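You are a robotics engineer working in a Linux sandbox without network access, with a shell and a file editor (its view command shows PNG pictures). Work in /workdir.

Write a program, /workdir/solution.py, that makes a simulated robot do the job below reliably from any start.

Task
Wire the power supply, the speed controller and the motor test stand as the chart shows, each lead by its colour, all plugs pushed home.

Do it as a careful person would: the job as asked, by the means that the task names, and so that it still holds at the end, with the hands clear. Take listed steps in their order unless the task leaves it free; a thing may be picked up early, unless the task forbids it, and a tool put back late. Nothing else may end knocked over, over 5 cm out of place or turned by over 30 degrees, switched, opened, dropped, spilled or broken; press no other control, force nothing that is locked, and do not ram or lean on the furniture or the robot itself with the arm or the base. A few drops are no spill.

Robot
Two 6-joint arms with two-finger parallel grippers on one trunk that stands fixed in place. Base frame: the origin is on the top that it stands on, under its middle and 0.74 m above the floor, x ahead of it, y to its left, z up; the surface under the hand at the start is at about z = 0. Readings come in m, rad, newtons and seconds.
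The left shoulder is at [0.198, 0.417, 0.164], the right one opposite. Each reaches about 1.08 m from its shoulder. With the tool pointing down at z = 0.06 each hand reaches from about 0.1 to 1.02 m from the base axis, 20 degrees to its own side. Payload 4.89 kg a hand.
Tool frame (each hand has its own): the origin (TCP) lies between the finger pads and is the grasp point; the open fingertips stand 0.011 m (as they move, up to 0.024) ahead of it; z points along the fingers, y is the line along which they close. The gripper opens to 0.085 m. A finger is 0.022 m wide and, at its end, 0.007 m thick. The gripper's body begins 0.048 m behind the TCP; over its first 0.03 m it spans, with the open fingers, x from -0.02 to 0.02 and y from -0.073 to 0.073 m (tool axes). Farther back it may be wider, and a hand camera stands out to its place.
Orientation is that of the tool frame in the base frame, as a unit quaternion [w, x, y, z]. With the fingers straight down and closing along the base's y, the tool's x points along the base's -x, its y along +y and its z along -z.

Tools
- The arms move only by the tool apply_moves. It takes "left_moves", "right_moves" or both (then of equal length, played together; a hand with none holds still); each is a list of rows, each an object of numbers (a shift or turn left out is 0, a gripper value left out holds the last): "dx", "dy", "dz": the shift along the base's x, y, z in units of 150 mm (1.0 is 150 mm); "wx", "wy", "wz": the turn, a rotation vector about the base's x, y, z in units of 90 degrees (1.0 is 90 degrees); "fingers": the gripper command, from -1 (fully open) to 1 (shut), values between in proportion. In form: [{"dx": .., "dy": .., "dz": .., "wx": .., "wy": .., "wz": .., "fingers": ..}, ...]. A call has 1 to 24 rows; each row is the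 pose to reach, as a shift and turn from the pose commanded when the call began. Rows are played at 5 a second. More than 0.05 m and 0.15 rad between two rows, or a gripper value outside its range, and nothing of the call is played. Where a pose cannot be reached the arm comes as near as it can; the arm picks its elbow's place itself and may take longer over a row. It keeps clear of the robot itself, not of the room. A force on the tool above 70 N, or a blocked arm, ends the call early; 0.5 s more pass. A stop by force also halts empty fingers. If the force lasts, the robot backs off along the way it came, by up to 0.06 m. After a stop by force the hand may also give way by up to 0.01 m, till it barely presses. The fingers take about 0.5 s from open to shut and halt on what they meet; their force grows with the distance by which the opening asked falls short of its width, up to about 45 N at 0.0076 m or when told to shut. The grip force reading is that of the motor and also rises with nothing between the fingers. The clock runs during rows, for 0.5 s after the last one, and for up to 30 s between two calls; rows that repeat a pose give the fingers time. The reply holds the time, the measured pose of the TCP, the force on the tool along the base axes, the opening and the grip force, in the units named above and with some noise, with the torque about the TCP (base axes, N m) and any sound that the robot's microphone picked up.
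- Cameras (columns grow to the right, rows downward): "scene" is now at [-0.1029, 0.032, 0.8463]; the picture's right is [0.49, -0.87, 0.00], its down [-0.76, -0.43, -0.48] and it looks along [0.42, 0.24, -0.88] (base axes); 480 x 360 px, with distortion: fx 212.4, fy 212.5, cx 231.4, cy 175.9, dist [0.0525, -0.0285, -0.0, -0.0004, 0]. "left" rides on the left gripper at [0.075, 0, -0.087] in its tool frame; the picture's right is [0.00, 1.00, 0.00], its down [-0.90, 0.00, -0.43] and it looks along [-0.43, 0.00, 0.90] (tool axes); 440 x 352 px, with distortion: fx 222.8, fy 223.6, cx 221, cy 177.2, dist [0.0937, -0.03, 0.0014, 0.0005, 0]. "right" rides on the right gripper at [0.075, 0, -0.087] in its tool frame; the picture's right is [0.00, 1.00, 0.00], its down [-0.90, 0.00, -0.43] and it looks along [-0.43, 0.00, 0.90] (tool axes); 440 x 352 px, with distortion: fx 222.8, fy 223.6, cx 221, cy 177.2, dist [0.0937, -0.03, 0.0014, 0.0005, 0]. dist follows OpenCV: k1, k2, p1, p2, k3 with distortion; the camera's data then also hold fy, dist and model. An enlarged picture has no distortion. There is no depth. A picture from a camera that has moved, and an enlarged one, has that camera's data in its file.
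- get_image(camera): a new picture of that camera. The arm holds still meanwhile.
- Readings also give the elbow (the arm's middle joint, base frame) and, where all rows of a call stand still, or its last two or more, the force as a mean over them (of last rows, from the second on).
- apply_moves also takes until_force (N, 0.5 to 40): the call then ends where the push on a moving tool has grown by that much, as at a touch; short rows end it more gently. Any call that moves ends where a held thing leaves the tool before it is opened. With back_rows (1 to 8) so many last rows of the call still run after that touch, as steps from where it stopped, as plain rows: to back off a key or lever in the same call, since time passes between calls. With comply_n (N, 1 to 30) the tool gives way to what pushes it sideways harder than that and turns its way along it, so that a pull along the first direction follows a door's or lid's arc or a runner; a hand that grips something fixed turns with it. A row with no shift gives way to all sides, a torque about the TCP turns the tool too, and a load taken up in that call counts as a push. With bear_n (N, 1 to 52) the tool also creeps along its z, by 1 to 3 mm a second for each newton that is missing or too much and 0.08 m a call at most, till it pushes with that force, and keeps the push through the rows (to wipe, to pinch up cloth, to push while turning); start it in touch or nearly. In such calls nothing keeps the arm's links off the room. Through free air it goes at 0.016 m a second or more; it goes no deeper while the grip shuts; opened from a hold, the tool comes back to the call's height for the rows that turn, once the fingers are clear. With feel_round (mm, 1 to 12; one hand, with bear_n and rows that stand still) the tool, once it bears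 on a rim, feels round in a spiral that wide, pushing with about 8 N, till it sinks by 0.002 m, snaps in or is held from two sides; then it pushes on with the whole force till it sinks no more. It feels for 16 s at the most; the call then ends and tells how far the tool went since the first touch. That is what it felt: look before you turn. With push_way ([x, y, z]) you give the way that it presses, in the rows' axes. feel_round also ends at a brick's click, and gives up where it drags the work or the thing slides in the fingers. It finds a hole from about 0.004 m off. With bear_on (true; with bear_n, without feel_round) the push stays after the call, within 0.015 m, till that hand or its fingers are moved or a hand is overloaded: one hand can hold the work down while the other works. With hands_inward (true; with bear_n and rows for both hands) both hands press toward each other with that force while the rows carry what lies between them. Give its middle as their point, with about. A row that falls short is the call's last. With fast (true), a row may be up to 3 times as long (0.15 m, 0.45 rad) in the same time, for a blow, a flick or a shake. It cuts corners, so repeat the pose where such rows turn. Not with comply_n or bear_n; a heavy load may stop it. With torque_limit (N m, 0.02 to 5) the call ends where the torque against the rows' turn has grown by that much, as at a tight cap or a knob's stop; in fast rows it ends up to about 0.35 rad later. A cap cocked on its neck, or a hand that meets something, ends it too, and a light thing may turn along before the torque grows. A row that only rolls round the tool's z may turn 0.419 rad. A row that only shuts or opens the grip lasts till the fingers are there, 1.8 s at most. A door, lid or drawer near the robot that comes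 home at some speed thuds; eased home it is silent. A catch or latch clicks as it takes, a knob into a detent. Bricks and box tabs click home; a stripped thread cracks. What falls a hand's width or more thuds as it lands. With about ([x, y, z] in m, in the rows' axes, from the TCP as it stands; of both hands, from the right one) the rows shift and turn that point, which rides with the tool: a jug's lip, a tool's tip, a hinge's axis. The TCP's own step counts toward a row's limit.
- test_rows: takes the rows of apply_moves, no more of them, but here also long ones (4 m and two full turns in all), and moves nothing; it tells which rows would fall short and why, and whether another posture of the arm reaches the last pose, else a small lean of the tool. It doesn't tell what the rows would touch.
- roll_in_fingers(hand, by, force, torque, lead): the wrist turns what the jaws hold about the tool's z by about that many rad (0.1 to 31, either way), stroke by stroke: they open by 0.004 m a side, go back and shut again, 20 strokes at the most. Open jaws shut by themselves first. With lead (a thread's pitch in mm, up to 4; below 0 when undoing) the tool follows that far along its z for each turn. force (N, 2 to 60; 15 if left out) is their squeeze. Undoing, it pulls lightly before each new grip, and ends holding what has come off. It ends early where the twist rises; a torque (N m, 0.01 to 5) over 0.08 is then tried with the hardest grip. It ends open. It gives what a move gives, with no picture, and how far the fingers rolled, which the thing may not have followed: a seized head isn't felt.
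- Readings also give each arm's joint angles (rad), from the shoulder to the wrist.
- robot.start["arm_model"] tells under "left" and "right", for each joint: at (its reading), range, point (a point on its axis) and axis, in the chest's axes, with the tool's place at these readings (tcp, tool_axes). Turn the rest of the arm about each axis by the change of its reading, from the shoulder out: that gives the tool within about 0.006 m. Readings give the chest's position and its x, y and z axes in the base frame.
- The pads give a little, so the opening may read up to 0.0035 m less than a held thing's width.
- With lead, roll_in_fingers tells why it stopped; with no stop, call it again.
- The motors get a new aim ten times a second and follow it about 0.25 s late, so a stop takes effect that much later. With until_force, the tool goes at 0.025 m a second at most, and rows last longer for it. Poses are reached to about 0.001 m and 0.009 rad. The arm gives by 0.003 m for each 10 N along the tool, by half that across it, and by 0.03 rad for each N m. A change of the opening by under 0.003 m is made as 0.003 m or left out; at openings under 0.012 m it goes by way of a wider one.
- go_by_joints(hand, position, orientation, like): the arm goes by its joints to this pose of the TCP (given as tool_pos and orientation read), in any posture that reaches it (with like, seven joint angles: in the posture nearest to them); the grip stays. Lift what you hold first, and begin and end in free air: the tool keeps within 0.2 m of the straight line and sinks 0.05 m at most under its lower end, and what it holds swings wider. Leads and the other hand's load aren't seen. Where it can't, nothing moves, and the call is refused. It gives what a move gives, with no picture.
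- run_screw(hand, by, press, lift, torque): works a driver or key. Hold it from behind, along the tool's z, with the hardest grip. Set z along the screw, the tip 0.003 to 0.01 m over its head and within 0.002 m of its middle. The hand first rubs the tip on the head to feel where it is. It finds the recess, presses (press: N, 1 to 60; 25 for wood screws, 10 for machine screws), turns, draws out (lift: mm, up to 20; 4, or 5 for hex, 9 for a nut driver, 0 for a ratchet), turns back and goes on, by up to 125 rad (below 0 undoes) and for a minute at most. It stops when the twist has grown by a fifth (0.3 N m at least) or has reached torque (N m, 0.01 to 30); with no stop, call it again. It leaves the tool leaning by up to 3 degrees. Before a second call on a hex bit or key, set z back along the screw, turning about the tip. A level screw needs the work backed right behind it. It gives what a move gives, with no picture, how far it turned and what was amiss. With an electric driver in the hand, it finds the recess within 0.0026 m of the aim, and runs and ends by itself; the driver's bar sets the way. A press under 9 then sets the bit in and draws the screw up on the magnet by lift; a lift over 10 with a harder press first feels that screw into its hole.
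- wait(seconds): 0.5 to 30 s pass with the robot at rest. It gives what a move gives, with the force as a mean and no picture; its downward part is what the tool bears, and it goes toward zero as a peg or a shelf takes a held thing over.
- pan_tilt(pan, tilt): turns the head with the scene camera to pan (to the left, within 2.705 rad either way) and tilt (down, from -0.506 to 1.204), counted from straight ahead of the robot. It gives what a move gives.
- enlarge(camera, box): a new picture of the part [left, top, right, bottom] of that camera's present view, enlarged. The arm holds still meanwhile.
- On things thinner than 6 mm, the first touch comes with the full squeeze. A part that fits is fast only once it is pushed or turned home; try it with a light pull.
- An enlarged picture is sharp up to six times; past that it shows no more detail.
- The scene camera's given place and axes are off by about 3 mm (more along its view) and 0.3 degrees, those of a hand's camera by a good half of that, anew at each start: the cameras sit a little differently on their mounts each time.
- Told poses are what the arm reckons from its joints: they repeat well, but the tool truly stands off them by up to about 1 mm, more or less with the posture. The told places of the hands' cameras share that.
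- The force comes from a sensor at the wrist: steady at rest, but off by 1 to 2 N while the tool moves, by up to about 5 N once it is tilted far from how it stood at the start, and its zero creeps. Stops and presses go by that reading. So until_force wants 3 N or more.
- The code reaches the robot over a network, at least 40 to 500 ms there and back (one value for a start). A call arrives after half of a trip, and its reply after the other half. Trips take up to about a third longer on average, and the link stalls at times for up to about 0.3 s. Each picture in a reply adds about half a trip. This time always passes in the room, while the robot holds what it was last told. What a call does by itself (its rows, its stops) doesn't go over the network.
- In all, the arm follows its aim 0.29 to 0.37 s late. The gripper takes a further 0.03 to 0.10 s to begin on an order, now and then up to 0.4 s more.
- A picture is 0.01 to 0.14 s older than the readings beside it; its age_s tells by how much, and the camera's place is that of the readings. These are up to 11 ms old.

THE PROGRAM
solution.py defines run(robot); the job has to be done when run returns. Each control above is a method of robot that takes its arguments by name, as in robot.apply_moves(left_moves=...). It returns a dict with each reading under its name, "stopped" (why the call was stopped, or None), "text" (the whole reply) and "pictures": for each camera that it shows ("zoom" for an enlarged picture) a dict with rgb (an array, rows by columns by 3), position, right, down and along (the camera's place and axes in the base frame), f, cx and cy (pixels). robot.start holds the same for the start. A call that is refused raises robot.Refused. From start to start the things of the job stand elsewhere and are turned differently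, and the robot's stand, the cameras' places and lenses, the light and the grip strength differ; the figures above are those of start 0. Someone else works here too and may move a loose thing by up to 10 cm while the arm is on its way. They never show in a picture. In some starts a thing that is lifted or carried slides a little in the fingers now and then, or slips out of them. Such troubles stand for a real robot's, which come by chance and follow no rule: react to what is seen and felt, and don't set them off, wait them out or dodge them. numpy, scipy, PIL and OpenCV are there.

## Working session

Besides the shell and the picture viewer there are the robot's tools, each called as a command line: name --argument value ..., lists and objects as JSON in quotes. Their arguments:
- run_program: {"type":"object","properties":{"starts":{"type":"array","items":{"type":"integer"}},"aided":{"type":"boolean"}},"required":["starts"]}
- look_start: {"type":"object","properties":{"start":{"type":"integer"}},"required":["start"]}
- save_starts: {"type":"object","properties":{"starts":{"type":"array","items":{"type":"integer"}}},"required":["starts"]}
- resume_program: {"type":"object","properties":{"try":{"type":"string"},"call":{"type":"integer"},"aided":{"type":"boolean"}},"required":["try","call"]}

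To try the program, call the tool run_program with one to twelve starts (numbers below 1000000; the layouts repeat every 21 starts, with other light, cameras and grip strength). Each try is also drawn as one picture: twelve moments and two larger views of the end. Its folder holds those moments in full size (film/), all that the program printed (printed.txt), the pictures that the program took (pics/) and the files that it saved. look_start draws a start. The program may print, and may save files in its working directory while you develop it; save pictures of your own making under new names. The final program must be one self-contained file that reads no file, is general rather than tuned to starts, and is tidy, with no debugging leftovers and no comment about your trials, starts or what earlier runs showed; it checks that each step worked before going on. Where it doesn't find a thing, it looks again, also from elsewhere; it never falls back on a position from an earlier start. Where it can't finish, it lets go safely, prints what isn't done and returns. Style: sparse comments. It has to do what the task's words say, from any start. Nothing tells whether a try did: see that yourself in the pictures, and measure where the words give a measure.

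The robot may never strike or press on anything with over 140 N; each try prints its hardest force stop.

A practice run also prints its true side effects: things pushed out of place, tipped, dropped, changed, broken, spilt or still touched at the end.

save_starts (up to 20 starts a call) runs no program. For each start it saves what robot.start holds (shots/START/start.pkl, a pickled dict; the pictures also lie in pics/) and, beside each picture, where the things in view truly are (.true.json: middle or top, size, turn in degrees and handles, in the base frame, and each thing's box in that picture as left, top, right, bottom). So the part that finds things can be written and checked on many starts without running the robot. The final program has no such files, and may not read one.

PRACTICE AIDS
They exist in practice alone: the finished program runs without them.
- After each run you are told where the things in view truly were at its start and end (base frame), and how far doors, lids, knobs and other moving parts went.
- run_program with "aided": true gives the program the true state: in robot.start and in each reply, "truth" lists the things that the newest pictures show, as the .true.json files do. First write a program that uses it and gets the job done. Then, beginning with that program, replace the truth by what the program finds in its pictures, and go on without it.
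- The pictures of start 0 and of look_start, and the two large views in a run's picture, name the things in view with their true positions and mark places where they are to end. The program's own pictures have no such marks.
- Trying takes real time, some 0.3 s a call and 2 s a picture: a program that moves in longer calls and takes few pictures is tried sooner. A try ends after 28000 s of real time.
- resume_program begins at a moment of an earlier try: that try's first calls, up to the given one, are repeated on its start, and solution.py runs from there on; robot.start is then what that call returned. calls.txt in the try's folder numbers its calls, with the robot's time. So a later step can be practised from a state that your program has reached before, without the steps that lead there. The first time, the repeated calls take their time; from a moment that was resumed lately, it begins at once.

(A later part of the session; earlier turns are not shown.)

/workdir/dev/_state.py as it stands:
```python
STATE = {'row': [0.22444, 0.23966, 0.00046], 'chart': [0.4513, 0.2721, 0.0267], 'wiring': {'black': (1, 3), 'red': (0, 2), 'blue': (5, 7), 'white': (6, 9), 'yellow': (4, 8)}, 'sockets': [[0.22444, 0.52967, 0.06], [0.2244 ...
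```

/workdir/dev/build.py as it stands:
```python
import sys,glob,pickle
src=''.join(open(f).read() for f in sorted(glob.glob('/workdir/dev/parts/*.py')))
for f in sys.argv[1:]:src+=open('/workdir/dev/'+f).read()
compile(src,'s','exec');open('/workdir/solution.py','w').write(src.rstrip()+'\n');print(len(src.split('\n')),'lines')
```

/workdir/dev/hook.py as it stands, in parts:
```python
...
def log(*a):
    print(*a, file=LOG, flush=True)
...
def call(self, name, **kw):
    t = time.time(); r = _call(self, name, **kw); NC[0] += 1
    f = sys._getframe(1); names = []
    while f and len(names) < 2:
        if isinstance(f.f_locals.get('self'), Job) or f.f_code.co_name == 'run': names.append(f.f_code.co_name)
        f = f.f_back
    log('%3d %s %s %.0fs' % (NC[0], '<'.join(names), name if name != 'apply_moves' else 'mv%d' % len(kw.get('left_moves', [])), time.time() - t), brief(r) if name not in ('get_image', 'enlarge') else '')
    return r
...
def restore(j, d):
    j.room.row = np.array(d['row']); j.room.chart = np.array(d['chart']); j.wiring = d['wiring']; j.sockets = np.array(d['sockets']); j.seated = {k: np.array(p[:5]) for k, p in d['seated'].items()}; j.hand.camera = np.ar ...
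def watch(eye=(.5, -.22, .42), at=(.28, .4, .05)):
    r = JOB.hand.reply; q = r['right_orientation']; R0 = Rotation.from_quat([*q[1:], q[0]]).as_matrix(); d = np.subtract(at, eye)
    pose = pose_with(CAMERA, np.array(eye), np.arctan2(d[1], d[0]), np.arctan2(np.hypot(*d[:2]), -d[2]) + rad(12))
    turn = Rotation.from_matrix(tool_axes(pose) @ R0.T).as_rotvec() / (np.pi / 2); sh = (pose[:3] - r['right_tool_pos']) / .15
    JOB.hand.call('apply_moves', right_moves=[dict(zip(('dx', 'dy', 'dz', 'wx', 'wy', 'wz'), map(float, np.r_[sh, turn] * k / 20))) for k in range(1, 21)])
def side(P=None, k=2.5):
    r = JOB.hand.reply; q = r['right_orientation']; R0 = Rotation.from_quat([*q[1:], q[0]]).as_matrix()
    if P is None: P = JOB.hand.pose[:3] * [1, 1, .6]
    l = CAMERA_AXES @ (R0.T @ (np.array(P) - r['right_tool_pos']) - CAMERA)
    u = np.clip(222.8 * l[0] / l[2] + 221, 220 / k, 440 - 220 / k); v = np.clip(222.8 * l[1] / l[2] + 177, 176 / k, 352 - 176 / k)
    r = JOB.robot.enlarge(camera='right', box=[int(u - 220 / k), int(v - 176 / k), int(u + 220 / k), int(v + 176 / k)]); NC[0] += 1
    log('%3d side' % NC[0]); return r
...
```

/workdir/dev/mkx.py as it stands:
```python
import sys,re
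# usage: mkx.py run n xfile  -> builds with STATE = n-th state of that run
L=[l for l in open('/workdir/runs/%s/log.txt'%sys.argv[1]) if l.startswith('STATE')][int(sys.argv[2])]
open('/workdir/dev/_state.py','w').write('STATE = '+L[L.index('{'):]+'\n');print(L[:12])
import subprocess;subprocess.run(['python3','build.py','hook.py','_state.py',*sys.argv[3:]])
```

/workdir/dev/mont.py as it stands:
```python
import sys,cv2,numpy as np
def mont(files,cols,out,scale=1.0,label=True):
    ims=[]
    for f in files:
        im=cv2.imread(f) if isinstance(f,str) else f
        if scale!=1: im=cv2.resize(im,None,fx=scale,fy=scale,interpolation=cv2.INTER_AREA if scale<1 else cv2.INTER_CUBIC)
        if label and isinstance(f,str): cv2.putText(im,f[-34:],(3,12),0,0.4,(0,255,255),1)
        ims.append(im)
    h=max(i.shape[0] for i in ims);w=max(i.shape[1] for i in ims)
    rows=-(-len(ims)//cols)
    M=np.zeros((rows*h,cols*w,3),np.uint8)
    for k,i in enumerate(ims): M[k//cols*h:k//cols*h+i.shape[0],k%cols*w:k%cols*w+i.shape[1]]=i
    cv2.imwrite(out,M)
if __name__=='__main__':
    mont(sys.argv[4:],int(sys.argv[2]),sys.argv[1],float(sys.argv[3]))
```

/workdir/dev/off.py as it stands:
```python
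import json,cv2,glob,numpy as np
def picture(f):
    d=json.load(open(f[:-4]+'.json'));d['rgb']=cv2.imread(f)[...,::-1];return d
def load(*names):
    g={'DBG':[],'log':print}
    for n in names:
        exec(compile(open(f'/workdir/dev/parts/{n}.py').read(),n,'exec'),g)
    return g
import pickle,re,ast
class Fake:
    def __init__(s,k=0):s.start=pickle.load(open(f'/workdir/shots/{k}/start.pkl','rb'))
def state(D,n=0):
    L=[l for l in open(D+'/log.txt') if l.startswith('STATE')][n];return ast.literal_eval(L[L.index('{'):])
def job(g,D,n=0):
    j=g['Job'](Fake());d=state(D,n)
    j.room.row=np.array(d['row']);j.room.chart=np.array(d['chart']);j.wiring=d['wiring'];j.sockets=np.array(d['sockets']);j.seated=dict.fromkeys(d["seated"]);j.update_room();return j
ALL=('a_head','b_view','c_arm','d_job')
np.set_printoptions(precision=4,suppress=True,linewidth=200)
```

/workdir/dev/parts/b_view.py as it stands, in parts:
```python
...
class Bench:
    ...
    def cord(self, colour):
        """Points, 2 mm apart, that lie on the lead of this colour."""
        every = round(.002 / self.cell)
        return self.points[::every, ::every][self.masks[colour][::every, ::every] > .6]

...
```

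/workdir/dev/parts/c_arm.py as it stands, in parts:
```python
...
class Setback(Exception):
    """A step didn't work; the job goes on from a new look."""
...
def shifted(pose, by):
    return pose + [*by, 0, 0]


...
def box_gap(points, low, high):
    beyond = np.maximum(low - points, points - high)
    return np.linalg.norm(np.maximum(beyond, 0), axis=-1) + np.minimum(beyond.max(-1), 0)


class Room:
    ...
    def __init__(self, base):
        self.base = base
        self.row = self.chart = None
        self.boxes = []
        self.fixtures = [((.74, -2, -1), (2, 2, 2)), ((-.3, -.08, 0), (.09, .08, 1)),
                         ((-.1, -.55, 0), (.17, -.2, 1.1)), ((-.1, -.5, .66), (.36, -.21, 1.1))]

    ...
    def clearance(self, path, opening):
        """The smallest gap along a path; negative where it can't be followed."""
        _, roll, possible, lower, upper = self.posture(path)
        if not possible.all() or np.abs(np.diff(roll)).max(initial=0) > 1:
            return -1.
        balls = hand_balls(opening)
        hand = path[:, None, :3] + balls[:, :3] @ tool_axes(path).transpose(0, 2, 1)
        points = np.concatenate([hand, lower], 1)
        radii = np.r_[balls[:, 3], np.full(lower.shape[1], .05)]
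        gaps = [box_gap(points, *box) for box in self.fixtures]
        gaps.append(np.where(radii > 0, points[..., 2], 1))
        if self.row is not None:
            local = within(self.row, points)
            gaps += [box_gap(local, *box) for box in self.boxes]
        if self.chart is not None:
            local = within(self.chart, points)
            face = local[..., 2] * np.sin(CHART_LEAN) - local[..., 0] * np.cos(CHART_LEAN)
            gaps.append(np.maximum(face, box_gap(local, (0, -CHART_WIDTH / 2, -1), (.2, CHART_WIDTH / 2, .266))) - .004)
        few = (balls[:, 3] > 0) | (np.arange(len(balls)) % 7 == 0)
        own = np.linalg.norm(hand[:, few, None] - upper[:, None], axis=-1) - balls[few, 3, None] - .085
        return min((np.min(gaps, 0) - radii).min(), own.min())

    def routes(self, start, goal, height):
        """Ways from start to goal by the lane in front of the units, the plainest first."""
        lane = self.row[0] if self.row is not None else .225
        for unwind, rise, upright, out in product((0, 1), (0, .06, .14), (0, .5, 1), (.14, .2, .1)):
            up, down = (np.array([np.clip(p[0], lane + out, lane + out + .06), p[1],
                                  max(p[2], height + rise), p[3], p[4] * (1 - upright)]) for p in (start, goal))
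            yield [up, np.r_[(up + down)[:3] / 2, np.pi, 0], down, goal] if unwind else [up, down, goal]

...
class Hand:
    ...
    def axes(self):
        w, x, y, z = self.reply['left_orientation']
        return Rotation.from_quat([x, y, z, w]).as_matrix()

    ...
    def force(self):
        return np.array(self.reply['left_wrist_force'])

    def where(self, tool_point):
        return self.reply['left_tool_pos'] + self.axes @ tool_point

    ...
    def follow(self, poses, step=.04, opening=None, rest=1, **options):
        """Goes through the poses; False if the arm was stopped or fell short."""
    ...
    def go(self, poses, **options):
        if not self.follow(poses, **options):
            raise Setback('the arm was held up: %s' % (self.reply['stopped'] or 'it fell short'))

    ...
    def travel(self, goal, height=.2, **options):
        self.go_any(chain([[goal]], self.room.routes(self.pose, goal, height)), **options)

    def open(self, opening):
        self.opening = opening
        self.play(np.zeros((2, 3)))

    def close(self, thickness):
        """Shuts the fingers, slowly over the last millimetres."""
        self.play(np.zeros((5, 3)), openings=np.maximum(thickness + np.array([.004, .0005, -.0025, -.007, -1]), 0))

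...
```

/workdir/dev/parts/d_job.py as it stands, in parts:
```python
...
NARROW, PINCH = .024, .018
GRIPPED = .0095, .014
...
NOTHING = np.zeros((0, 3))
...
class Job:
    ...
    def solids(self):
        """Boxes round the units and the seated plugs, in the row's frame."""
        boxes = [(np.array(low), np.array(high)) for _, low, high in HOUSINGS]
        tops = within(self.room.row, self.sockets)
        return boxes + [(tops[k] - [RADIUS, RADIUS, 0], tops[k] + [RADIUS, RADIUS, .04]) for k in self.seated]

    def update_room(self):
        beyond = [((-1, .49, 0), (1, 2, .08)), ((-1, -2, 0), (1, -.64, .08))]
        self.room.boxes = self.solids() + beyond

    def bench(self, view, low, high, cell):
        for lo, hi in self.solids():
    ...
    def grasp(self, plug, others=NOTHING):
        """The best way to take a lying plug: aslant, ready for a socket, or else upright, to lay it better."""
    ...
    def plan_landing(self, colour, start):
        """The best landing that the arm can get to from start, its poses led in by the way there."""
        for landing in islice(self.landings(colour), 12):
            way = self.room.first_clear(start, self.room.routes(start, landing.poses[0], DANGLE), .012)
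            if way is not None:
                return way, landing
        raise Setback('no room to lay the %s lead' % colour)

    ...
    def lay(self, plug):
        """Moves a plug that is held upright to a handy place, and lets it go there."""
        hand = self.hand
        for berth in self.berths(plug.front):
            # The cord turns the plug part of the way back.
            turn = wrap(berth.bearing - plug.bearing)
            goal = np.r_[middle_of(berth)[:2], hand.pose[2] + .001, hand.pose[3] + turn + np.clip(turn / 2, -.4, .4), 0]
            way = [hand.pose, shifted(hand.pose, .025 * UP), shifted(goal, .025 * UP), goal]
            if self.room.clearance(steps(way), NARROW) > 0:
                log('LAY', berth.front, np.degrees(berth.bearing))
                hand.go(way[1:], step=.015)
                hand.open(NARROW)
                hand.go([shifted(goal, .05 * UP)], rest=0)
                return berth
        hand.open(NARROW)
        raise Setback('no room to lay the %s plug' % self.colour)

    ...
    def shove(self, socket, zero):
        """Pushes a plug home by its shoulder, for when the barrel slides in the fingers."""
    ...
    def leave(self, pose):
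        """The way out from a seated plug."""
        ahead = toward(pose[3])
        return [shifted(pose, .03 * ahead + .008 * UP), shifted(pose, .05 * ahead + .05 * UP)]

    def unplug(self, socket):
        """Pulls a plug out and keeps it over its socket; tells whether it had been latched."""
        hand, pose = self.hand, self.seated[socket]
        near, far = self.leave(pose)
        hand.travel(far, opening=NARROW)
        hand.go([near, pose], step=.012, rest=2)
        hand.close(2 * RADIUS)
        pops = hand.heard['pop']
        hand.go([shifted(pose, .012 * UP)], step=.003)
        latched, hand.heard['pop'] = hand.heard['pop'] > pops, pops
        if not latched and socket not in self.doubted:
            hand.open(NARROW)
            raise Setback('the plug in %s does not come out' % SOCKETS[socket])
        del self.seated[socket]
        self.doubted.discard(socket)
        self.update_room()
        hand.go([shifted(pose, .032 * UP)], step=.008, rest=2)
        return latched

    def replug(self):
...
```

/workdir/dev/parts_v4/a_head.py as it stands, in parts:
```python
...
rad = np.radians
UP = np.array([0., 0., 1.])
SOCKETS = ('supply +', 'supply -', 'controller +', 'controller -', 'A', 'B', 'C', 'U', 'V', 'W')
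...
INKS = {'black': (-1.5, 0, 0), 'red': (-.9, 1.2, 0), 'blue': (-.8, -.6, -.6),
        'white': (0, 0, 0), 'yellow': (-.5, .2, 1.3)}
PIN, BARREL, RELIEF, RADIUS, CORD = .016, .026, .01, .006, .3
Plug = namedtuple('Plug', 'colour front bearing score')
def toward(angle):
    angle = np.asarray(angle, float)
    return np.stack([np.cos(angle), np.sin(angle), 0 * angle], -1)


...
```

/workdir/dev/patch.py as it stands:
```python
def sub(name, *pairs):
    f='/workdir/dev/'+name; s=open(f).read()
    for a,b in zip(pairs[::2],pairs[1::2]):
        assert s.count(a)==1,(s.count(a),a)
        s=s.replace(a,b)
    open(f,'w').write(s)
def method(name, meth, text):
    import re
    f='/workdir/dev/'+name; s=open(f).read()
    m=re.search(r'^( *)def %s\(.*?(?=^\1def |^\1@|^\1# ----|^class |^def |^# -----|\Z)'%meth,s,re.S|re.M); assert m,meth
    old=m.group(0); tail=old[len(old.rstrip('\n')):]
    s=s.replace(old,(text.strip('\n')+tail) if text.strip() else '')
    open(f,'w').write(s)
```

View /workdir/dev/m1.png

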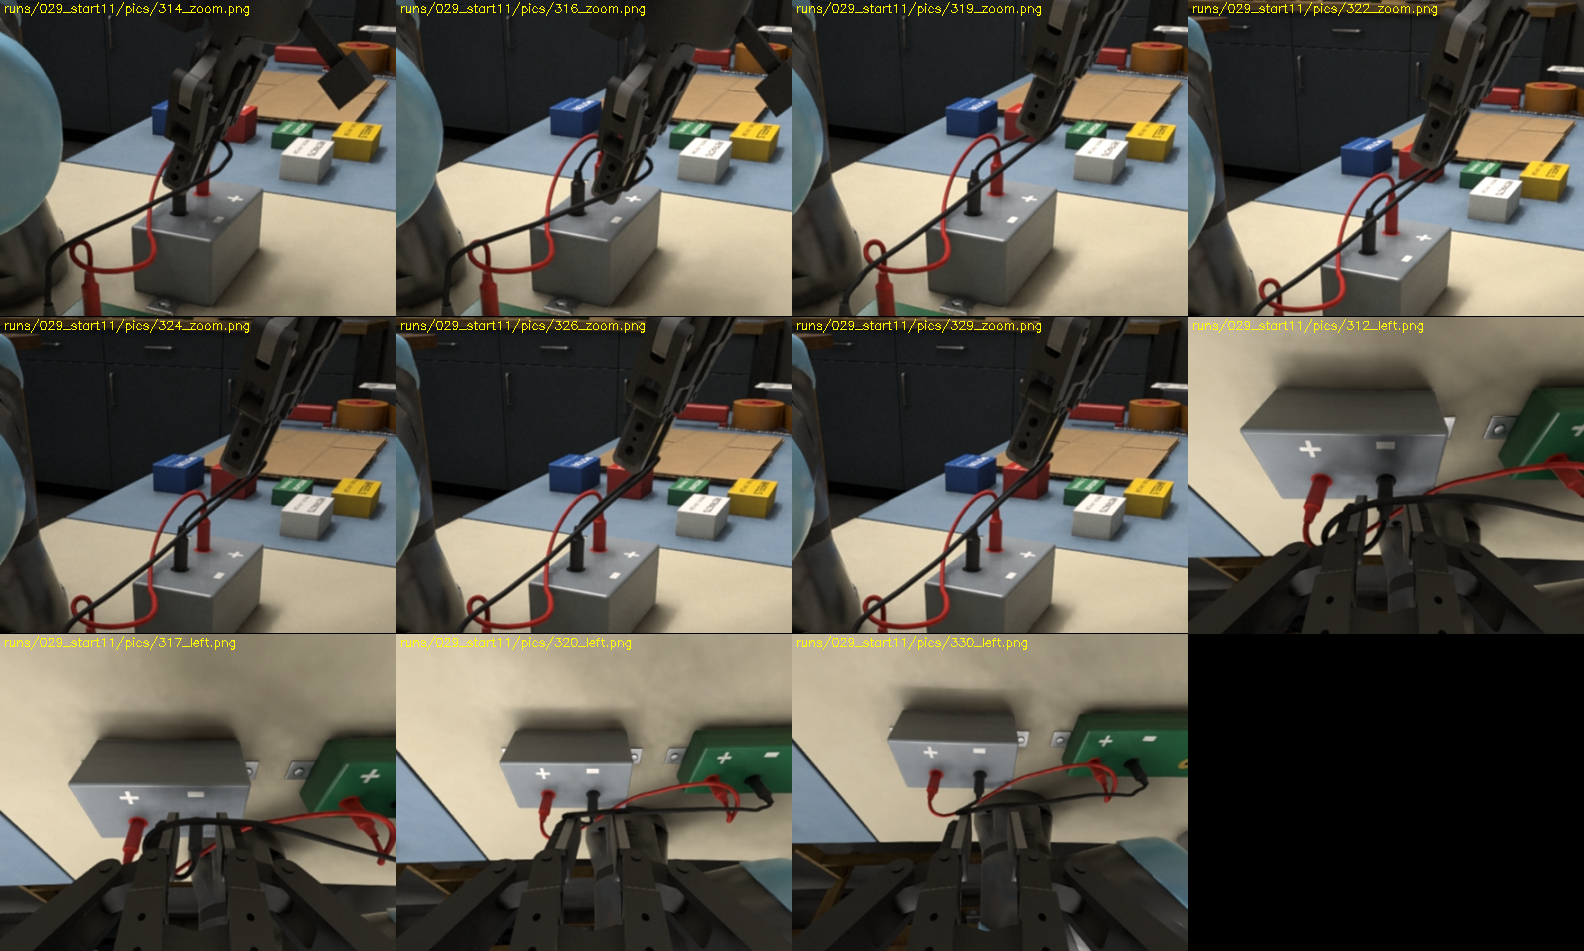

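```bash
cd /workdir/dev && cat > x9.py <<'E'
def run(robot):
    j=Job(robot);restore(j,STATE);j.cords={c:NOTHING for c in INKS}
    h=j.hand;h.opening=NARROW;h.whole=h.call('get_image',camera='left')['pictures']['left']
    watch(eye=(.42,.05,.25),at=(.24,.46,.1))
    P=(.245,.47,.13)
    p=h.pose
    for k in (.025,.05,.075,.1):
        h.follow([shifted(p,-k*h.axes[:,2])],step=.01,until_force=8.)
        side(P,3)
    h.call('get_image',camera='left')
E
python3 mkx.py 028_start11 17 x9.py
```

```text
1363 lines
STATE3 265 {
```

resume_program --try "028_start11" --call 264 --aided true

```text
start 11: the program ran to its end; ended at 657 s after 11 calls; force stops 0; side effects: none; picture: runs/030_start11/film.png
truly, at the start (base frame, m): red test lead middle [0.328, -0.085, 0.003]; red banana plug middle [0.353, 0.087, 0.006], turned -7.0 degrees; red banana plug middle [0.303, -0.258, 0.006], turned -5.0 degrees; black test lead middle [0.281, 0.493, 0.003]; black banana plug middle [0.236, 0.66, 0.006], turned 21.0 degrees; black banana plug middle [0.322, 0.324, 0.006], turned 16.0 degrees; yellow test lead middle [0.333, 0.073, 0.003]; yellow banana plug middle [0.33, 0.247, 0.006], turned 1.0 degrees; yellow banana plug middle [0.334, -0.101, 0.006], turned 179.0 degrees; blue test lead middle [0.391, 0.209, 0.003]; blue banana plug middle [0.395, 0.383, 0.006], turned 0.0 degrees; blue banana plug middle [0.387, 0.035, 0.006], turned 1.0 degrees; white test lead middle [0.381, 0.409, 0.003]; white banana plug middle [0.377, 0.583, 0.006], turned 3.0 degrees; white banana plug middle [0.385, 0.236, 0.006], turned 4.0 degrees; wiring chart middle [0.543, 0.276, 0.133], turned -88.0 degrees
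truly, at the end (base frame, m): red test lead middle [0.225, 0.422, 0.08]; red banana plug middle [0.225, 0.34, 0.046], turned 170.0 degrees; red banana plug middle [0.225, 0.53, 0.07], turned -105.0 degrees; black test lead middle [0.245, 0.417, 0.109]; black banana plug middle [0.225, 0.48, 0.07], turned 84.0 degrees; black banana plug middle [0.225, 0.295, 0.046], turned 30.0 degrees; yellow test lead middle [0.314, 0.081, 0.003]; yellow banana plug middle [0.329, 0.254, 0.006], turned 169.0 degrees; yellow banana plug middle [0.326, -0.091, 0.006], turned 8.0 degrees; blue test lead middle [0.184, 0.083, 0.094]; blue banana plug middle [0.225, 0.185, 0.046], turned -117.0 degrees; blue banana plug middle [0.225, 0.01, 0.046], turned 3.0 degrees; white test lead middle [0.2, 0.025, 0.091]; white banana plug middle [0.225, 0.14, 0.046], turned -177.0 degrees; white banana plug middle [0.225, -0.08, 0.046], turned 78.0 degrees; wiring chart middle [0.543, 0.276, 0.133], turned -88.0 degrees
```

```bash
cd /workdir/dev && cut -c1-200 ../runs/030_start11/log.txt; python3 mont.py m1.png 4 0.9 $(ls ../runs/030_start11/pics/*zoom.png | tail -4) $(ls ../runs/030_start11/pics/*left.png | tail -1)
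```

```text
  1 run get_image 3s 
  2 run mv0 34s t644.7 p[0.236  0.4799 0.1086] 360/-21 j6 2.43 F[-0.3 -0.4 -0.5] T[-0.1  -0.08  0.03] w0.0244 g0  hardest press of base, trunk or arm so far: 80 N stops so far: 2
  3 run mv4 14s t646.9 p[0.2412 0.4791 0.1209] 360/-20 j6 2.43 F[-0.4 -0.4 -1.4] T[-0.07 -0.05  0.01] w0.0244 g0  hardest press of base, trunk or arm so far: 80 N stops so far: 2
  4 side
  5 run mv5 16s t650.0 p[0.2539 0.48   0.1557] 360/-20 j6 2.46 F[ 0.2  0.3 -0.2] T[-0.04  0.05  0.01] w0.0244 g0  hardest press of base, trunk or arm so far: 80 N stops so far: 2
  6 side
  7 run mv4 5s t652.7 p[0.2617 0.4803 0.1787] 360/-21 j6 2.49 F[-0.1  0.3 -0.1] T[-0.03  0.   -0.02] w0.0244 g0  hardest press of base, trunk or arm so far: 80 N stops so far: 2
  8 side
  9 run mv4 5s t655.4 p[0.2714 0.4788 0.2028] 360/-21 j6 2.51 F[-0.2  0.5 -0.8] T[-0.06  0.04  0.01] w0.0244 g0  hardest press of base, trunk or arm so far: 80 N stops so far: 2
 10 side
 11 run get_image 2s 
```

View /workdir/dev/m1.png

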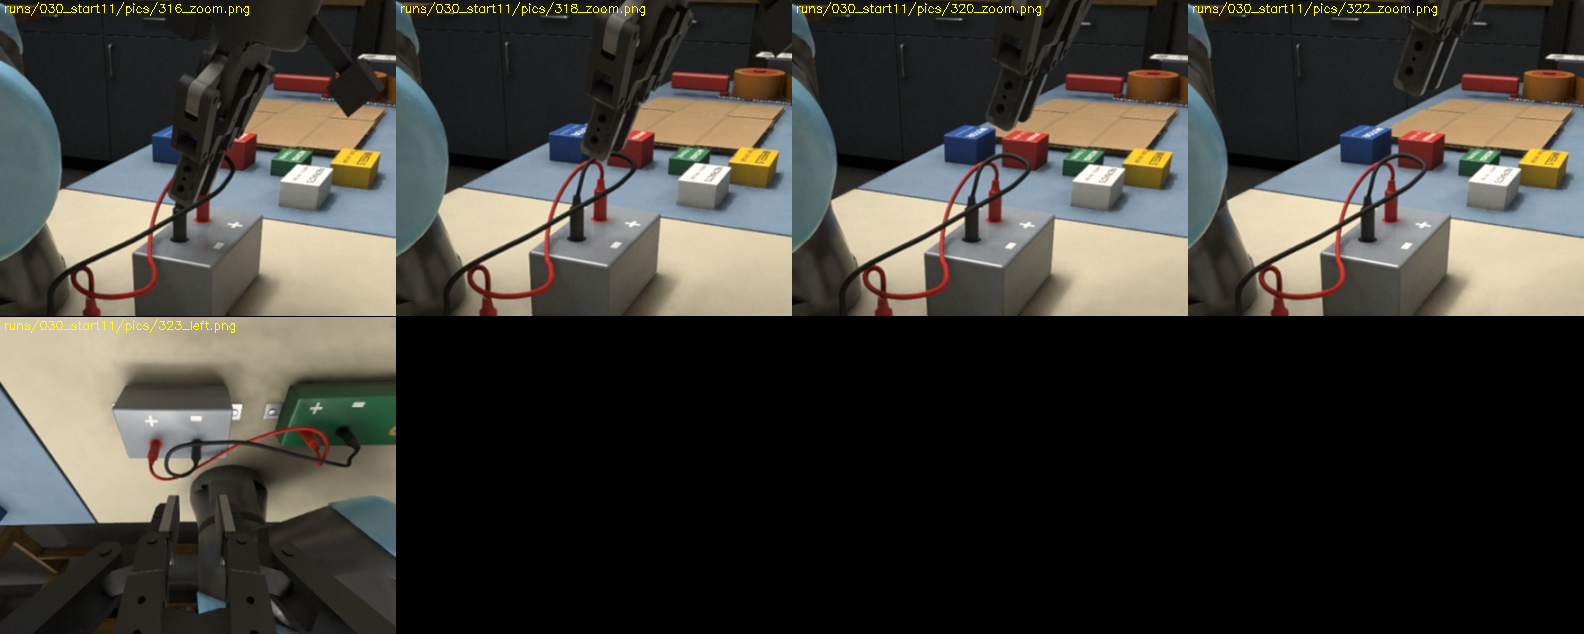

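```bash
cd /workdir/dev && cp -r parts parts_v5 && cat patch.py t_plan.py && cat > p1.py <<'E'
from patch import *
C,D='parts/c_arm.py','parts/d_job.py'
sub(C,"""            gaps += [box_gap(local, *box) for box in self.boxes]
""","""            cords = np.r_[np.zeros(len(balls)), np.full(lower.shape[1], .03)]
            gaps += [box_gap(local, *box) - cords for box in self.boxes]
""")
sub(C,"""        for unwind, rise, upright, out in product((0, 1), (0, .06, .14), (0, .5, 1), (.14, .2, .1)):
            up, down = (np.array([np.clip(p[0], lane + out, lane + out + .06), p[1],
""","""        for reach, unwind, rise, upright, out in product((1, .42), (0, 1), (0, .06, .14), (0, .5, 1), (.14, .2, .1)):
            up, down = (np.array([np.clip(p[0], lane + out, lane + out + .06), max(p[1], self.base[1] - reach),
""")
sub(D,"""        hand.open(NARROW)
        hand.go(self.leave(hand.pose), step=.02, rest=0)
        if socket in self.doubted:
""","""        self.leave()
        if socket in self.doubted:
""")
method(D,'leave','''    def leave(self):
        """Draws the fingers off a seated plug along their length, which slips them out of loops of cord."""
        hand = self.hand
        hand.open(NARROW)
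        start, back = hand.pose, -hand.axes[:, 2]
        for way in (back, UP, UP - .5 * toward(start[3]), UP + [0, .5, 0], UP - [0, .5, 0]):
            goal = shifted(start, .09 * way)
            if self.room.clearance(goal[None], NARROW) > 0:
                if hand.follow([goal], step=.02, until_force=8.):
                    return
                log('HOOKED', way)
                hand.follow([shifted(start, .005 * way)], step=.015)
        raise Setback('the fingers are caught in a cord')
''')
method(D,'unplug','''    def unplug(self, socket):
        """Pulls a plug out and keeps it over its socket; tells whether it had been latched."""
        hand, pose = self.hand, self.seated[socket]
        hand.travel(shifted(pose, .05 * (toward(pose[3]) + UP)), opening=NARROW)
        hand.go([shifted(pose, .03 * toward(pose[3]) + .008 * UP), pose], step=.012, rest=2)
        hand.close(2 * RADIUS)
        pops, zero, gripped = hand.heard['pop'], hand.force[2], hand.width > GRIPPED[0]
        hand.follow([shifted(pose, .03 * UP)], step=.004, rest=2)
        latched, hand.heard['pop'] = hand.heard['pop'] > pops, pops
        if gripped and not latched and (hand.width < GRIPPED[0] or hand.force[2] < zero - 6):
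            self.shove(socket, zero)
            self.doubted.discard(socket)
            self.leave()
            raise Setback('the plug in %s does not come out' % SOCKETS[socket])
        del self.seated[socket]
        self.doubted.discard(socket)
        self.update_room()
        return latched
''')
E
python3 p1.py && sed -n '/def seat(/,/def first_end/p' parts/d_job.py
```

```text
def sub(name, *pairs):
    f='/workdir/dev/'+name; s=open(f).read()
    for a,b in zip(pairs[::2],pairs[1::2]):
        assert s.count(a)==1,(s.count(a),a)
        s=s.replace(a,b)
    open(f,'w').write(s)
def method(name, meth, text):
    import re
    f='/workdir/dev/'+name; s=open(f).read()
    m=re.search(r'^( *)def %s\(.*?(?=^\1def |^\1@|^\1# ----|^class |^def |^# -----|\Z)'%meth,s,re.S|re.M); assert m,meth
    old=m.group(0); tail=old[len(old.rstrip('\n')):]
    s=s.replace(old,(text.strip('\n')+tail) if text.strip() else '')
    open(f,'w').write(s)
from off import *
import time,sys
from t_dbg import why
g=load(*ALL);globals().update(g)
W={'black': (1, 3), 'red': (0, 2), 'blue': (5, 7), 'white': (6, 9), 'yellow': (4, 8)}
def at(j,pose):
    q=Rotation.from_matrix(tool_axes(pose)).as_quat();j.hand.reply={**j.hand.reply,'left_tool_pos':list(pose[:3]),'left_orientation':[q[3],*q[:3]]}
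for k,d in pickle.load(open('cache.pkl','rb')).items():
    if len(sys.argv)>1 and str(k) not in sys.argv[1:]:continue
    j=Job(Fake());j.room.row=d['row'];j.room.chart=d['chart'];j.sockets=place(d['row'],SOCKET_AT);j.wiring=W;j.update_room()
    j.plugs={c:[Plug(*p) for p in P] for c,P in d['plugs'].items()};j.cords=dict(d['cords'])
    print('== start',k,'row',d['row'][1].round(2),'chart',d['chart'].round(2))
    while j.open_colours():
        t=time.time();c,gr=j.choose();s='%-6s grasp %s'%(c,'NONE' if gr is None else '%.2f'%gr.cost)
        if gr and not gr.pose[4]:
            j.colour=c;b=next(j.berths(gr.plug.front),None);s+=' LAY %s'%(b and ((b.front-gr.plug.front)[:2].round(2),round(np.degrees(wrap(b.bearing-gr.plug.bearing)))),);gr=j.grasp(b)
        if gr is None:
            P=next(j.pinches(j.cords[c],j.other_leads(c),np.median(j.cords[c],0)),None);s+=' pinch %s'%(None if P is None else P.round(2))
        try:way,L=j.plan_landing(c,shifted(gr.pose,.035*UP) if gr else np.array([.38,j.room.row[1],.2,np.pi,0]))
        except Setback:print(s,'NO LANDING');j.seated.update(dict.fromkeys(W[c]));continue
        pl=L.plug
        s+=' way %d | %-12s b%4.0f land %.2f %s %4.0f turn %4.0f/%3.0f'%(len(way),SOCKETS[L.socket],np.degrees(L.poses[-1][3]),L.cost,(pl.front-[*d['row'][:2],0])[:2].round(2),np.degrees(pl.bearing),np.degrees(L.poses[0][3]),np.degrees(L.poses[0][4]))
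        j.seated[L.socket]=None;j.update_room();j.colour=c;G=[j.grasp(pl,j.other_leads(c))];G=G if G[0].pose[4] else [j.grasp(next(j.berths(pl.front)))._replace(cost=9)];s2=sum(W[c])-L.socket
        at(j,shifted(G[0].pose,.03*UP));r=j.room.first_clear(j.hand.pose,j.arches(L.socket,s2),.012,j.tether(L.socket))
        s+=' | 2nd %.2f '%G[0].cost+('NO WAY' if r is None else 'b%4.0f back %.2f z %.2f %.2f'%(np.degrees(r[-1][3]),r[-1][0]-r[2][0],r[0][2],r[2][2]))
        if r is None:
            T=j.tether(L.socket)
            for n,way in enumerate(j.arches(L.socket,s2)):
                if n in (0,12):
                    P=[j.room.unwound(p) for p in (j.hand.pose,*way)]
                    s+='\n     start %.3f '%j.room.clearance(P[0][None],.012)+str([(round(np.degrees(b[3])),why(j.room,steps([a,b]))) +(() if T(steps([a,b])) else ('TETHER',)) for a,b in zip(P,P[1:]) if j.room.clearance(steps([a,b]),.012)<.015 or not T(steps([a,b]))])
        j.seated[s2]=None;j.update_room();j.cords[c]=np.zeros((0,3));print(s,'%.1fs'%(time.time()-t))
    def seat(self, socket):
        hand, bearing = self.hand, self.hand.pose[3]
        hand.heard['snap'] = 0
        tip, ring, zero = self.enter(socket, bearing)
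        mouth = ring + np.clip(hand.where(tip) - ring, -.001, .001) * [1, 1, 0]
        self.seated[socket] = pose_with(PIN_TIP, mouth - PIN * UP, bearing, SET)
        self.doubted.add(socket)
        floor = pose_with(tip, ring - PIN * UP, *hand.pose[3:])[2] - .0015
        home = self.push(zero + np.array([20, 25, 30, 35, 40]), floor)
        log('      tip', ((hand.where(tip) - ring) * 1e3).round(1), home)
        if home or self.shove(socket, zero):
            self.doubted.remove(socket)
        self.update_room()
        self.leave()
        if socket in self.doubted:
            self.unplug(socket)
            raise Setback('the %s plug does not go home in %s' % (self.colour, SOCKETS[socket]))

    def leave(self):
        """Draws the fingers off a seated plug along their length, which slips them out of loops of cord."""
        hand = self.hand
        hand.open(NARROW)
        start, back = hand.pose, -hand.axes[:, 2]
        for way in (back, UP, UP - .5 * toward(start[3]), UP + [0, .5, 0], UP - [0, .5, 0]):
            goal = shifted(start, .09 * way)
            if self.room.clearance(goal[None], NARROW) > 0:
                if hand.follow([goal], step=.02, until_force=8.):
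                    return
                log('HOOKED', way)
                hand.follow([shifted(start, .005 * way)], step=.015)
        raise Setback('the fingers are caught in a cord')

    def unplug(self, socket):
        """Pulls a plug out and keeps it over its socket; tells whether it had been latched."""
        hand, pose = self.hand, self.seated[socket]
        hand.travel(shifted(pose, .05 * (toward(pose[3]) + UP)), opening=NARROW)
        hand.go([shifted(pose, .03 * toward(pose[3]) + .008 * UP), pose], step=.012, rest=2)
        hand.close(2 * RADIUS)
        pops, zero, gripped = hand.heard['pop'], hand.force[2], hand.width > GRIPPED[0]
        hand.follow([shifted(pose, .03 * UP)], step=.004, rest=2)
        latched, hand.heard['pop'] = hand.heard['pop'] > pops, pops
        if gripped and not latched and (hand.width < GRIPPED[0] or hand.force[2] < zero - 6):
            self.shove(socket, zero)
            self.doubted.discard(socket)
            self.leave()
            raise Setback('the plug in %s does not come out' % SOCKETS[socket])
        del self.seated[socket]
        self.doubted.discard(socket)
        self.update_room()
        return latched

    def replug(self):
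        """Tries the likeliest of the doubted plugs by pulling it, and seats it again."""
        socket = min(self.doubted, key=lambda k: (k not in self.wiring[self.colour],
                                                  abs(self.sockets[k, 1] - self.hand.pose[1])))
        self.colour = next(colour for colour, ends in self.wiring.items() if socket in ends)
        if not self.unplug(socket):
            self.doubted.clear()
        self.seat(socket)

    def first_end(self):
```

```bash
cd /workdir/dev && nproc && (for s in "0 1 2 3 4" "5 6 7 8 9" "10 11 12 13 14" "15 16 17 18 19 20"; do python3 t_plan.py $s > /tmp/plan_$(echo $s | cut -d' ' -f1).txt 2>&1 & done; wait); cat /tmp/plan_0.txt /tmp/plan_5.txt /tmp/plan_10.txt /tmp/plan_15.txt | cut -c1-200
```

```text
2
== start 0 row 0.44 chart [0.48 0.49 0.  ]
red    grasp 0.00 way 3 | supply +     b 360 land 0.57 [0.13 0.09]  -51 turn  354/-45 | 2nd 0.51 b 360 back 0.08 z 0.14 0.26 1.8s
black  grasp 0.05 way 3 | supply -     b 360 land 0.32 [0.13 0.04]  -51 turn  354/-30 | 2nd 0.44 b 360 back 0.08 z 0.14 0.26 2.0s
blue   grasp 0.00 way 3 | U            b   0 land 0.45 [ 0.17 -0.39]  -39 turn    0/-15 | 2nd 0.76 b 360 back 0.06 z 0.14 0.24 2.7s
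white  grasp 0.00 way 3 | C            b 350 land 0.58 [0.13 0.1 ]   51 turn  350/-45 | 2nd 0.70 b  30 back 0.08 z 0.14 0.19 2.1s
yellow grasp 0.05 way 3 | A            b 360 land 0.81 [0.13 0.19]   51 turn  360/-30 | 2nd 9.00 b   0 back 0.06 z 0.14 0.14 3.0s
== start 2 row 0.34 chart [0.47 0.25 0.11]
red    grasp 0.01 way 3 | controller + b 360 land 0.54 [ 0.13 -0.1 ]  -51 turn  317/-15 | 2nd 0.70 b 360 back 0.02 z 0.14 0.24 1.8s
blue   grasp 0.06 way 3 | U            b   0 land 0.05 [ 0.14 -0.04]   48 turn   50/-30 | 2nd 0.05 b  30 back 0.00 z 0.14 0.24 2.1s
white  grasp 0.09 way 3 | C            b  10 land 0.40 [0.14 0.09]   48 turn   74/-30 | 2nd 0.52 b  30 back 0.08 z 0.14 0.19 1.9s
black  grasp 0.68 way 3 | controller - b 360 land 0.50 [ 0.13 -0.14]  -51 turn  310/-15 | 2nd 0.70 b 360 back 0.02 z 0.14 0.24 1.5s
yellow grasp NONE pinch None way 3 | A            b 350 land 0.58 [0.13 0.19]   51 turn  350/-45 | 2nd 0.70 b   0 back 0.06 z 0.14 0.14 2.6s
== start 3 row 0.39 chart [ 0.46  0.3  -0.14]
red    grasp 0.09 way 3 | supply +     b 360 land 0.24 [0.13 0.09]  -51 turn  348/-45 | 2nd 0.34 b 360 back 0.08 z 0.14 0.26 1.5s
blue   grasp 0.21 way 3 | B            b 350 land 0.73 [0.12 0.15]   53 turn  350/-45 | 2nd 0.70 b   0 back 0.08 z 0.14 0.24 2.0s
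white  grasp 0.00 way 3 | C            b 330 land 0.72 [0.17 0.06]   39 turn  330/-15 | 2nd 0.56 b  30 back 0.08 z 0.14 0.19 1.6s
black  grasp 0.68 way 3 | controller - b 360 land 0.45 [ 0.14 -0.13]  -48 turn  310/-30 | 2nd 0.62 b 360 back 0.02 z 0.14 0.24 1.3s
yellow grasp NONE pinch [0.3  0.25 0.02 1.87 0.  ] way 3 | A            b 360 land 0.74 [0.14 0.18]   48 turn  360/-30 | 2nd 0.83 b   0 back 0.06 z 0.14 0.14 2.5s
== start 4 row 0.44 chart [ 0.45  0.35 -0.08]
black  grasp 0.00 way 3 | supply -     b 360 land 0.48 [0.13 0.04]  -51 turn  348/-45 | 2nd 0.59 b 360 back 0.08 z 0.14 0.26 1.2s
red    grasp 0.35 way 3 | supply +     b 360 land 0.50 [0.17 0.13]  -39 turn  360/-30 | 2nd 0.97 b 360 back 0.08 z 0.14 0.26 1.7s
blue   grasp 0.00 way 3 | U            b   0 land 0.81 [ 0.17 -0.39]  -39 turn    0/  0 | 2nd 0.74 b 360 back 0.06 z 0.14 0.24 1.8s
white  grasp 0.00 way 3 | C            b 350 land 0.58 [0.13 0.1 ]   51 turn  350/-30 | 2nd 0.70 b  30 back 0.08 z 0.14 0.19 1.4s
yellow grasp 0.00 way 3 | A            b 360 land 0.81 [0.13 0.19]   51 turn  360/-30 | 2nd 9.00 b   0 back 0.06 z 0.14 0.14 1.4s
== start 5 row 0.44 chart [ 0.48  0.33 -0.24]
red    grasp 0.00 way 3 | supply +     b 360 land 0.30 [0.13 0.09]  -51 turn  354/-45 | 2nd 0.31 b 360 back 0.08 z 0.14 0.26 2.2s
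black  grasp 0.75 way 3 | supply -     b 360 land 0.27 [0.13 0.04]  -51 turn  348/-45 | 2nd 0.44 b 360 back 0.08 z 0.14 0.26 2.0s
blue   grasp 0.00 way 3 | B            b 360 land 0.85 [0.13 0.14]   51 turn  360/-45 | 2nd 9.00 b   0 back 0.08 z 0.14 0.24 2.9s
white  grasp 0.00 way 3 | C            b 350 land 0.58 [0.13 0.1 ]   51 turn  350/-30 | 2nd 0.70 b  30 back 0.08 z 0.14 0.19 2.2s
yellow grasp 0.32 way 3 | A            b 360 land 0.81 [0.13 0.19]   51 turn  360/-45 | 2nd 9.00 b   0 back 0.06 z 0.14 0.14 3.0s
== start 7 row 0.24 chart [0.46 0.3  0.09]
red    grasp 0.00 way 3 | controller + b 350 land 0.65 [ 0.13 -0.1 ]  -51 turn  297/-30 | 2nd 0.70 b 360 back 0.02 z 0.14 0.24 1.5s
blue   grasp 0.17 way 3 | U            b   0 land 0.14 [ 0.15 -0.05]   45 turn   37/-45 | 2nd 0.20 b   0 back 0.08 z 0.14 0.24 2.5s
black  grasp 0.40 way 3 | controller - b  30 land 0.68 [ 0.14 -0.13]  -48 turn   30/-45 | 2nd 0.60 b 360 back 0.02 z 0.14 0.24 1.3s
white  grasp 0.28 way 3 | C            b   0 land 0.04 [0.13 0.1 ]   51 turn   62/-30 | 2nd 0.20 b  30 back 0.08 z 0.14 0.19 2.5s
yellow grasp 0.19 way 3 | V            b   0 land 0.09 [ 0.14 -0.09]   48 turn   31/-45 | 2nd 0.22 b  10 back 0.06 z 0.14 0.14 2.6s
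== start 8 row 0.04 chart [0.51 0.11 0.09]
red    grasp 0.00 way 3 | controller + b   0 land 0.94 [ 0.13 -0.1 ]  -51 turn    0/-45 | 2nd 1.10 b 350 back 0.06 z 0.14 0.24 1.6s
blue   grasp 0.45 way 3 | B            b   0 land 0.22 [0.17 0.11]   39 turn   25/-30 | 2nd 0.20 b   0 back 0.02 z 0.14 0.24 3.3s
white  grasp 0.07 way 3 | C            b   0 land 0.15 [0.15 0.08]   45 turn   25/-45 | 2nd 0.20 b  30 back 0.02 z 0.14 0.21 2.9s
yellow grasp 0.00 way 3 | A            b   0 land 0.06 [0.13 0.19]   51 turn   43/-45 | 2nd 0.20 b   0 back 0.02 z 0.14 0.14 3.1s
black  grasp 0.80 way 3 | controller - b   0 land 0.20 [0.16 0.23]   42 turn   43/-30 | 2nd 0.28 b  30 back 0.02 z 0.14 0.24 2.7s
== start 10 row 0.29 chart [0.5  0.3  0.14]
red    grasp 0.00 way 3 | controller + b 360 land 0.68 [ 0.15 -0.08]  -45 turn  304/-30 | 2nd 0.70 b 360 back 0.02 z 0.14 0.24 1.9s
black  grasp 0.05 way 3 | controller - b 350 land 0.79 [ 0.14 -0.13]  -48 turn  297/-45 | 2nd 0.72 b 360 back 0.02 z 0.14 0.24 1.7s
blue   grasp 0.00 way 3 | U            b   0 land 0.17 [ 0.16 -0.06]   42 turn   50/-45 | 2nd 0.11 b  10 back 0.06 z 0.14 0.24 3.2s
white  grasp 0.03 way 3 | C            b   0 land 0.09 [0.14 0.09]   48 turn   74/-45 | 2nd 0.22 b  30 back 0.08 z 0.14 0.19 3.1s
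yellow grasp 0.30 way 3 | V            b   0 land 0.09 [ 0.14 -0.09]   48 turn   43/-45 | 2nd 0.22 b  30 back 0.02 z 0.14 0.14 3.2s
== start 11 row 0.24 chart [0.45 0.27 0.03]
red    grasp 0.20 way 3 | controller + b 350 land 1.13 [ 0.12 -0.1 ]  -53 turn  297/-30 | 2nd 1.40 b 360 back 0.02 z 0.14 0.24 1.2s
black  grasp 0.40 way 3 | controller - b 340 land 1.17 [ 0.13 -0.14]  -51 turn  296/-30 | 2nd 1.30 b 360 back 0.02 z 0.14 0.24 0.9s
blue   grasp 0.00 way 3 | B            b   0 land 0.38 [0.13 0.14]   51 turn   62/-15 | 2nd 0.43 b   0 back 0.08 z 0.14 0.24 2.3s
white  grasp 0.00 way 3 | C            b   0 land 0.04 [0.13 0.1 ]   51 turn   62/-30 | 2nd 0.20 b  30 back 0.08 z 0.14 0.19 2.3s
yellow grasp 0.05 way 3 | V            b   0 land 0.09 [ 0.14 -0.09]   48 turn   31/-45 | 2nd 0.22 b  10 back 0.06 z 0.14 0.14 2.5s
== start 12 row 0.14 chart [0.5  0.16 0.05]
blue   grasp 0.09 way 3 | U            b   0 land 0.20 [ 0.13 -0.03]   51 turn   19/-45 | 2nd 0.30 b   0 back 0.08 z 0.14 0.24 2.2s
red    grasp 0.30 way 3 | controller + b  10 land 0.42 [ 0.14 -0.09]  -48 turn   10/-45 | 2nd 0.60 b 360 back 0.02 z 0.14 0.24 1.1s
black  grasp 0.40 way 3 | controller - b   0 land 0.70 [ 0.16 -0.12]  -42 turn    0/-30 | 2nd 0.77 b 360 back 0.02 z 0.14 0.24 1.6s
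white  grasp 0.00 way 3 | C            b   0 land 0.09 [0.14 0.09]   48 turn   50/-45 | 2nd 0.22 b  30 back 0.04 z 0.14 0.21 2.6s
yellow grasp 0.00 way 3 | A            b   0 land 0.01 [0.13 0.19]   51 turn   68/-45 | 2nd 0.10 b   0 back 0.06 z 0.14 0.14 2.7s
== start 14 row 0.44 chart [0.45 0.3  0.02]
red    grasp 0.08 way 3 | supply +     b 360 land 0.53 [0.15 0.11]  -45 turn  360/-30 | 2nd 0.98 b 360 back 0.08 z 0.14 0.26 1.5s
black  grasp 0.26 way 3 | supply -     b 360 land 0.40 [0.13 0.04]  -51 turn  348/-45 | 2nd 0.68 b 360 back 0.08 z 0.14 0.26 1.4s
blue   grasp 0.07 way 3 | U            b   0 land 0.53 [ 0.17 -0.39]  -39 turn    0/-15 | 2nd 0.75 b 360 back 0.06 z 0.14 0.24 1.6s
white  grasp 0.07 way 3 | C            b 350 land 0.60 [0.13 0.1 ]   51 turn  350/-45 | 2nd 0.72 b  30 back 0.08 z 0.14 0.19 1.0s
yellow grasp 0.20 way 3 | A            b 360 land 0.81 [0.13 0.19]   51 turn  360/-15 | 2nd 9.00 b   0 back 0.06 z 0.14 0.14 1.5s
== start 19 row 0.39 chart [0.5  0.35 0.17]
red    grasp 0.00 way 3 | supply +     b 360 land 0.22 [0.17 0.13]  -39 turn  354/-30 | 2nd 0.24 b 360 back 0.08 z 0.14 0.26 2.0s
blue   grasp 0.22 way 3 | U            b  10 land 0.66 [ 0.17 -0.39]  -39 turn   10/-45 | 2nd 0.97 b 350 back 0.06 z 0.14 0.24 3.2s
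white  grasp 0.09 way 3 | C            b 330 land 0.70 [0.17 0.06]   39 turn  330/-45 | 2nd 0.53 b  30 back 0.08 z 0.14 0.19 2.4s
yellow grasp 0.00 way 3 | A            b 360 land 0.67 [0.14 0.18]   48 turn  360/-45 | 2nd 0.79 b   0 back 0.06 z 0.14 0.14 2.8s
black  grasp 0.90 LAY (array([ 0.04, -0.08]), 176) way 3 | controller - b 360 land 0.36 [ 0.13 -0.14]  -51 turn  310/-30 | 2nd 0.60 b 360 back 0.02 z 0.14 0.24 2.6s
```

```bash
cd /workdir/dev && cat > p2.py <<'E'
from patch import *
C,D='parts/c_arm.py','parts/d_job.py'
sub(C,"""            cords = np.r_[np.zeros(len(balls)), np.full(lower.shape[1], .03)]
            gaps += [box_gap(local, *box) - cords for box in self.boxes]
""","""            gaps += [box_gap(local, *box) for box in self.boxes]
            gaps += [np.where(radii > 0, np.linalg.norm(points - spot, axis=-1) - .01, 1) for spot in self.cord_ends]
""","""        self.boxes = []
""","""        self.boxes, self.cord_ends = [], []
""")
sub(D,"""        self.room.boxes = self.solids() + beyond
""","""        self.room.boxes = self.solids() + beyond
        self.room.cord_ends = [self.sockets[k] + .052 * UP for k in self.seated]
""")
E
python3 p2.py; (for s in "0 1 2 3 4 5 6 7 8 9" "10 11 12 13 14 15 16 17 18 19 20"; do python3 t_plan.py $s > /tmp/plan_$(echo $s | cut -d' ' -f1).txt 2>&1 & done; wait); cat /tmp/plan_0.txt /tmp/plan_10.txt | cut -c1-200 | awk '/==/ || /2nd (9|1|0.[89])/ || /NO/'
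cat > t_far.py <<'E'
from off import *
g=load(*ALL);globals().update(g)
import time
for n in (0,-8):
  j=job(g,'../runs/028_start8',n);j.cords={c:NOTHING for c in INKS};j.seated={k:None for k in j.seated if k not in (0,2)};j.update_room()
  for p in ([0.376,-0.374,0.06,rad(267),rad(45)],[0.3,-0.45,0.06,rad(267),rad(45)],[0.3748,-0.2838,0.06,rad(83),0],[0.3748,-0.33,0.06,rad(83),0]):
    t=time.time()
    try:way,L=j.plan_landing('red',np.array(p));print(np.array(way).round(2),time.time()-t)
    except Setback as e:print(e,time.time()-t,j.room.clearance(np.array([p]),.012))
j=job(g,'../runs/028_start11',13)
for p in ([0.3667,0.0865,0.0273,rad(-11),rad(45)],[0.3667,0.0865,0.027,rad(-17),rad(45)]):print(j.room.clearance(np.array([p]),.024))
print(j.grasp(Plug('black',np.array([0.3933,0.0756,0.006]),rad(332),1)))
E
python3 t_far.py
```

```text
== start 0 row 0.44 chart [0.48 0.49 0.  ]
== start 2 row 0.34 chart [0.47 0.25 0.11]
yellow grasp NONE pinch None way 3 | A            b 350 land 0.58 [0.13 0.19]   51 turn  350/-45 | 2nd 0.70 b   0 back 0.06 z 0.14 0.14 1.9s
== start 3 row 0.39 chart [ 0.46  0.3  -0.14]
yellow grasp NONE pinch [0.3  0.25 0.02 1.87 0.  ] way 3 | A            b 360 land 0.53 [0.14 0.18]   48 turn  360/-30 | 2nd 0.70 b   0 back 0.06 z 0.14 0.14 1.7s
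== start 4 row 0.44 chart [ 0.45  0.35 -0.08]
== start 5 row 0.44 chart [ 0.48  0.33 -0.24]
== start 7 row 0.24 chart [0.46 0.3  0.09]
== start 8 row 0.04 chart [0.51 0.11 0.09]
red    grasp 0.00 way 3 | controller + b   0 land 0.60 [ 0.17 -0.06]  -39 turn    0/-30 | 2nd 1.27 b 350 back 0.06 z 0.14 0.24 0.9s
== start 10 row 0.29 chart [0.5  0.3  0.14]
== start 11 row 0.24 chart [0.45 0.27 0.03]
red    grasp 0.20 way 3 | controller + b 350 land 1.13 [ 0.12 -0.1 ]  -53 turn  297/-30 | 2nd 1.40 b 360 back 0.02 z 0.14 0.24 0.8s
black  grasp 0.40 way 3 | controller - b 340 land 1.17 [ 0.13 -0.14]  -51 turn  296/-30 | 2nd 1.30 b 360 back 0.02 z 0.14 0.24 0.8s
== start 12 row 0.14 chart [0.5  0.16 0.05]
== start 14 row 0.44 chart [0.45 0.3  0.02]
== start 19 row 0.39 chart [0.5  0.35 0.17]
[[ 0.38  0.    0.36  4.66  0.79]
 [ 0.41  0.    0.36 -0.   -0.79]
 [ 0.41 -0.14  0.35 -0.   -0.79]] 0.7957758903503418
[[ 0.36  0.    0.36  4.66  0.79]
 [ 0.41  0.    0.36 -0.   -0.79]
 [ 0.41 -0.14  0.35 -0.   -0.79]] 0.7731277942657471
[[ 0.37  0.    0.36  1.45  0.  ]
 [ 0.41  0.    0.36 -0.   -0.79]
 [ 0.41 -0.14  0.35 -0.   -0.79]] 0.8749396800994873
[[ 0.37  0.    0.36  1.45  0.  ]
 [ 0.41  0.    0.36 -0.   -0.79]
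 [ 0.41 -0.14  0.35 -0.   -0.79]] 0.7634434700012207
[[ 0.38  0.    0.36  4.66  0.79]
 [ 0.41  0.    0.36 -0.   -0.79]
 [ 0.41 -0.14  0.35 -0.   -0.79]] 1.2517733573913574
[[ 0.36  0.    0.36  4.66  0.79]
 [ 0.41  0.    0.36 -0.   -0.79]
 [ 0.41 -0.14  0.35 -0.   -0.79]] 1.252591848373413
[[ 0.37  0.    0.36  1.45  0.  ]
 [ 0.41  0.    0.36 -0.   -0.79]
 [ 0.41 -0.14  0.35 -0.   -0.79]] 1.4527273178100586
[[ 0.37  0.    0.36  1.45  0.  ]
 [ 0.41  0.    0.36 -0.   -0.79]
 [ 0.41 -0.14  0.35 -0.   -0.79]] 1.2446551322937012
-0.008967211744750271
-0.01324245428605595
Grasp(cost=np.float64(0.9331263548804902), plug=Plug(colour='black', front=array([0.3933, 0.0756, 0.006 ]), bearing=np.float64(5.794493116621174), score=1), pose=array([0.3719, 0.0934, 0.0249, 5.0945, 0.7854]), opening=np.float64(0.0338))
```

```bash
cd /workdir/dev && python3 build.py hook.py
```

```text
1361 lines
```

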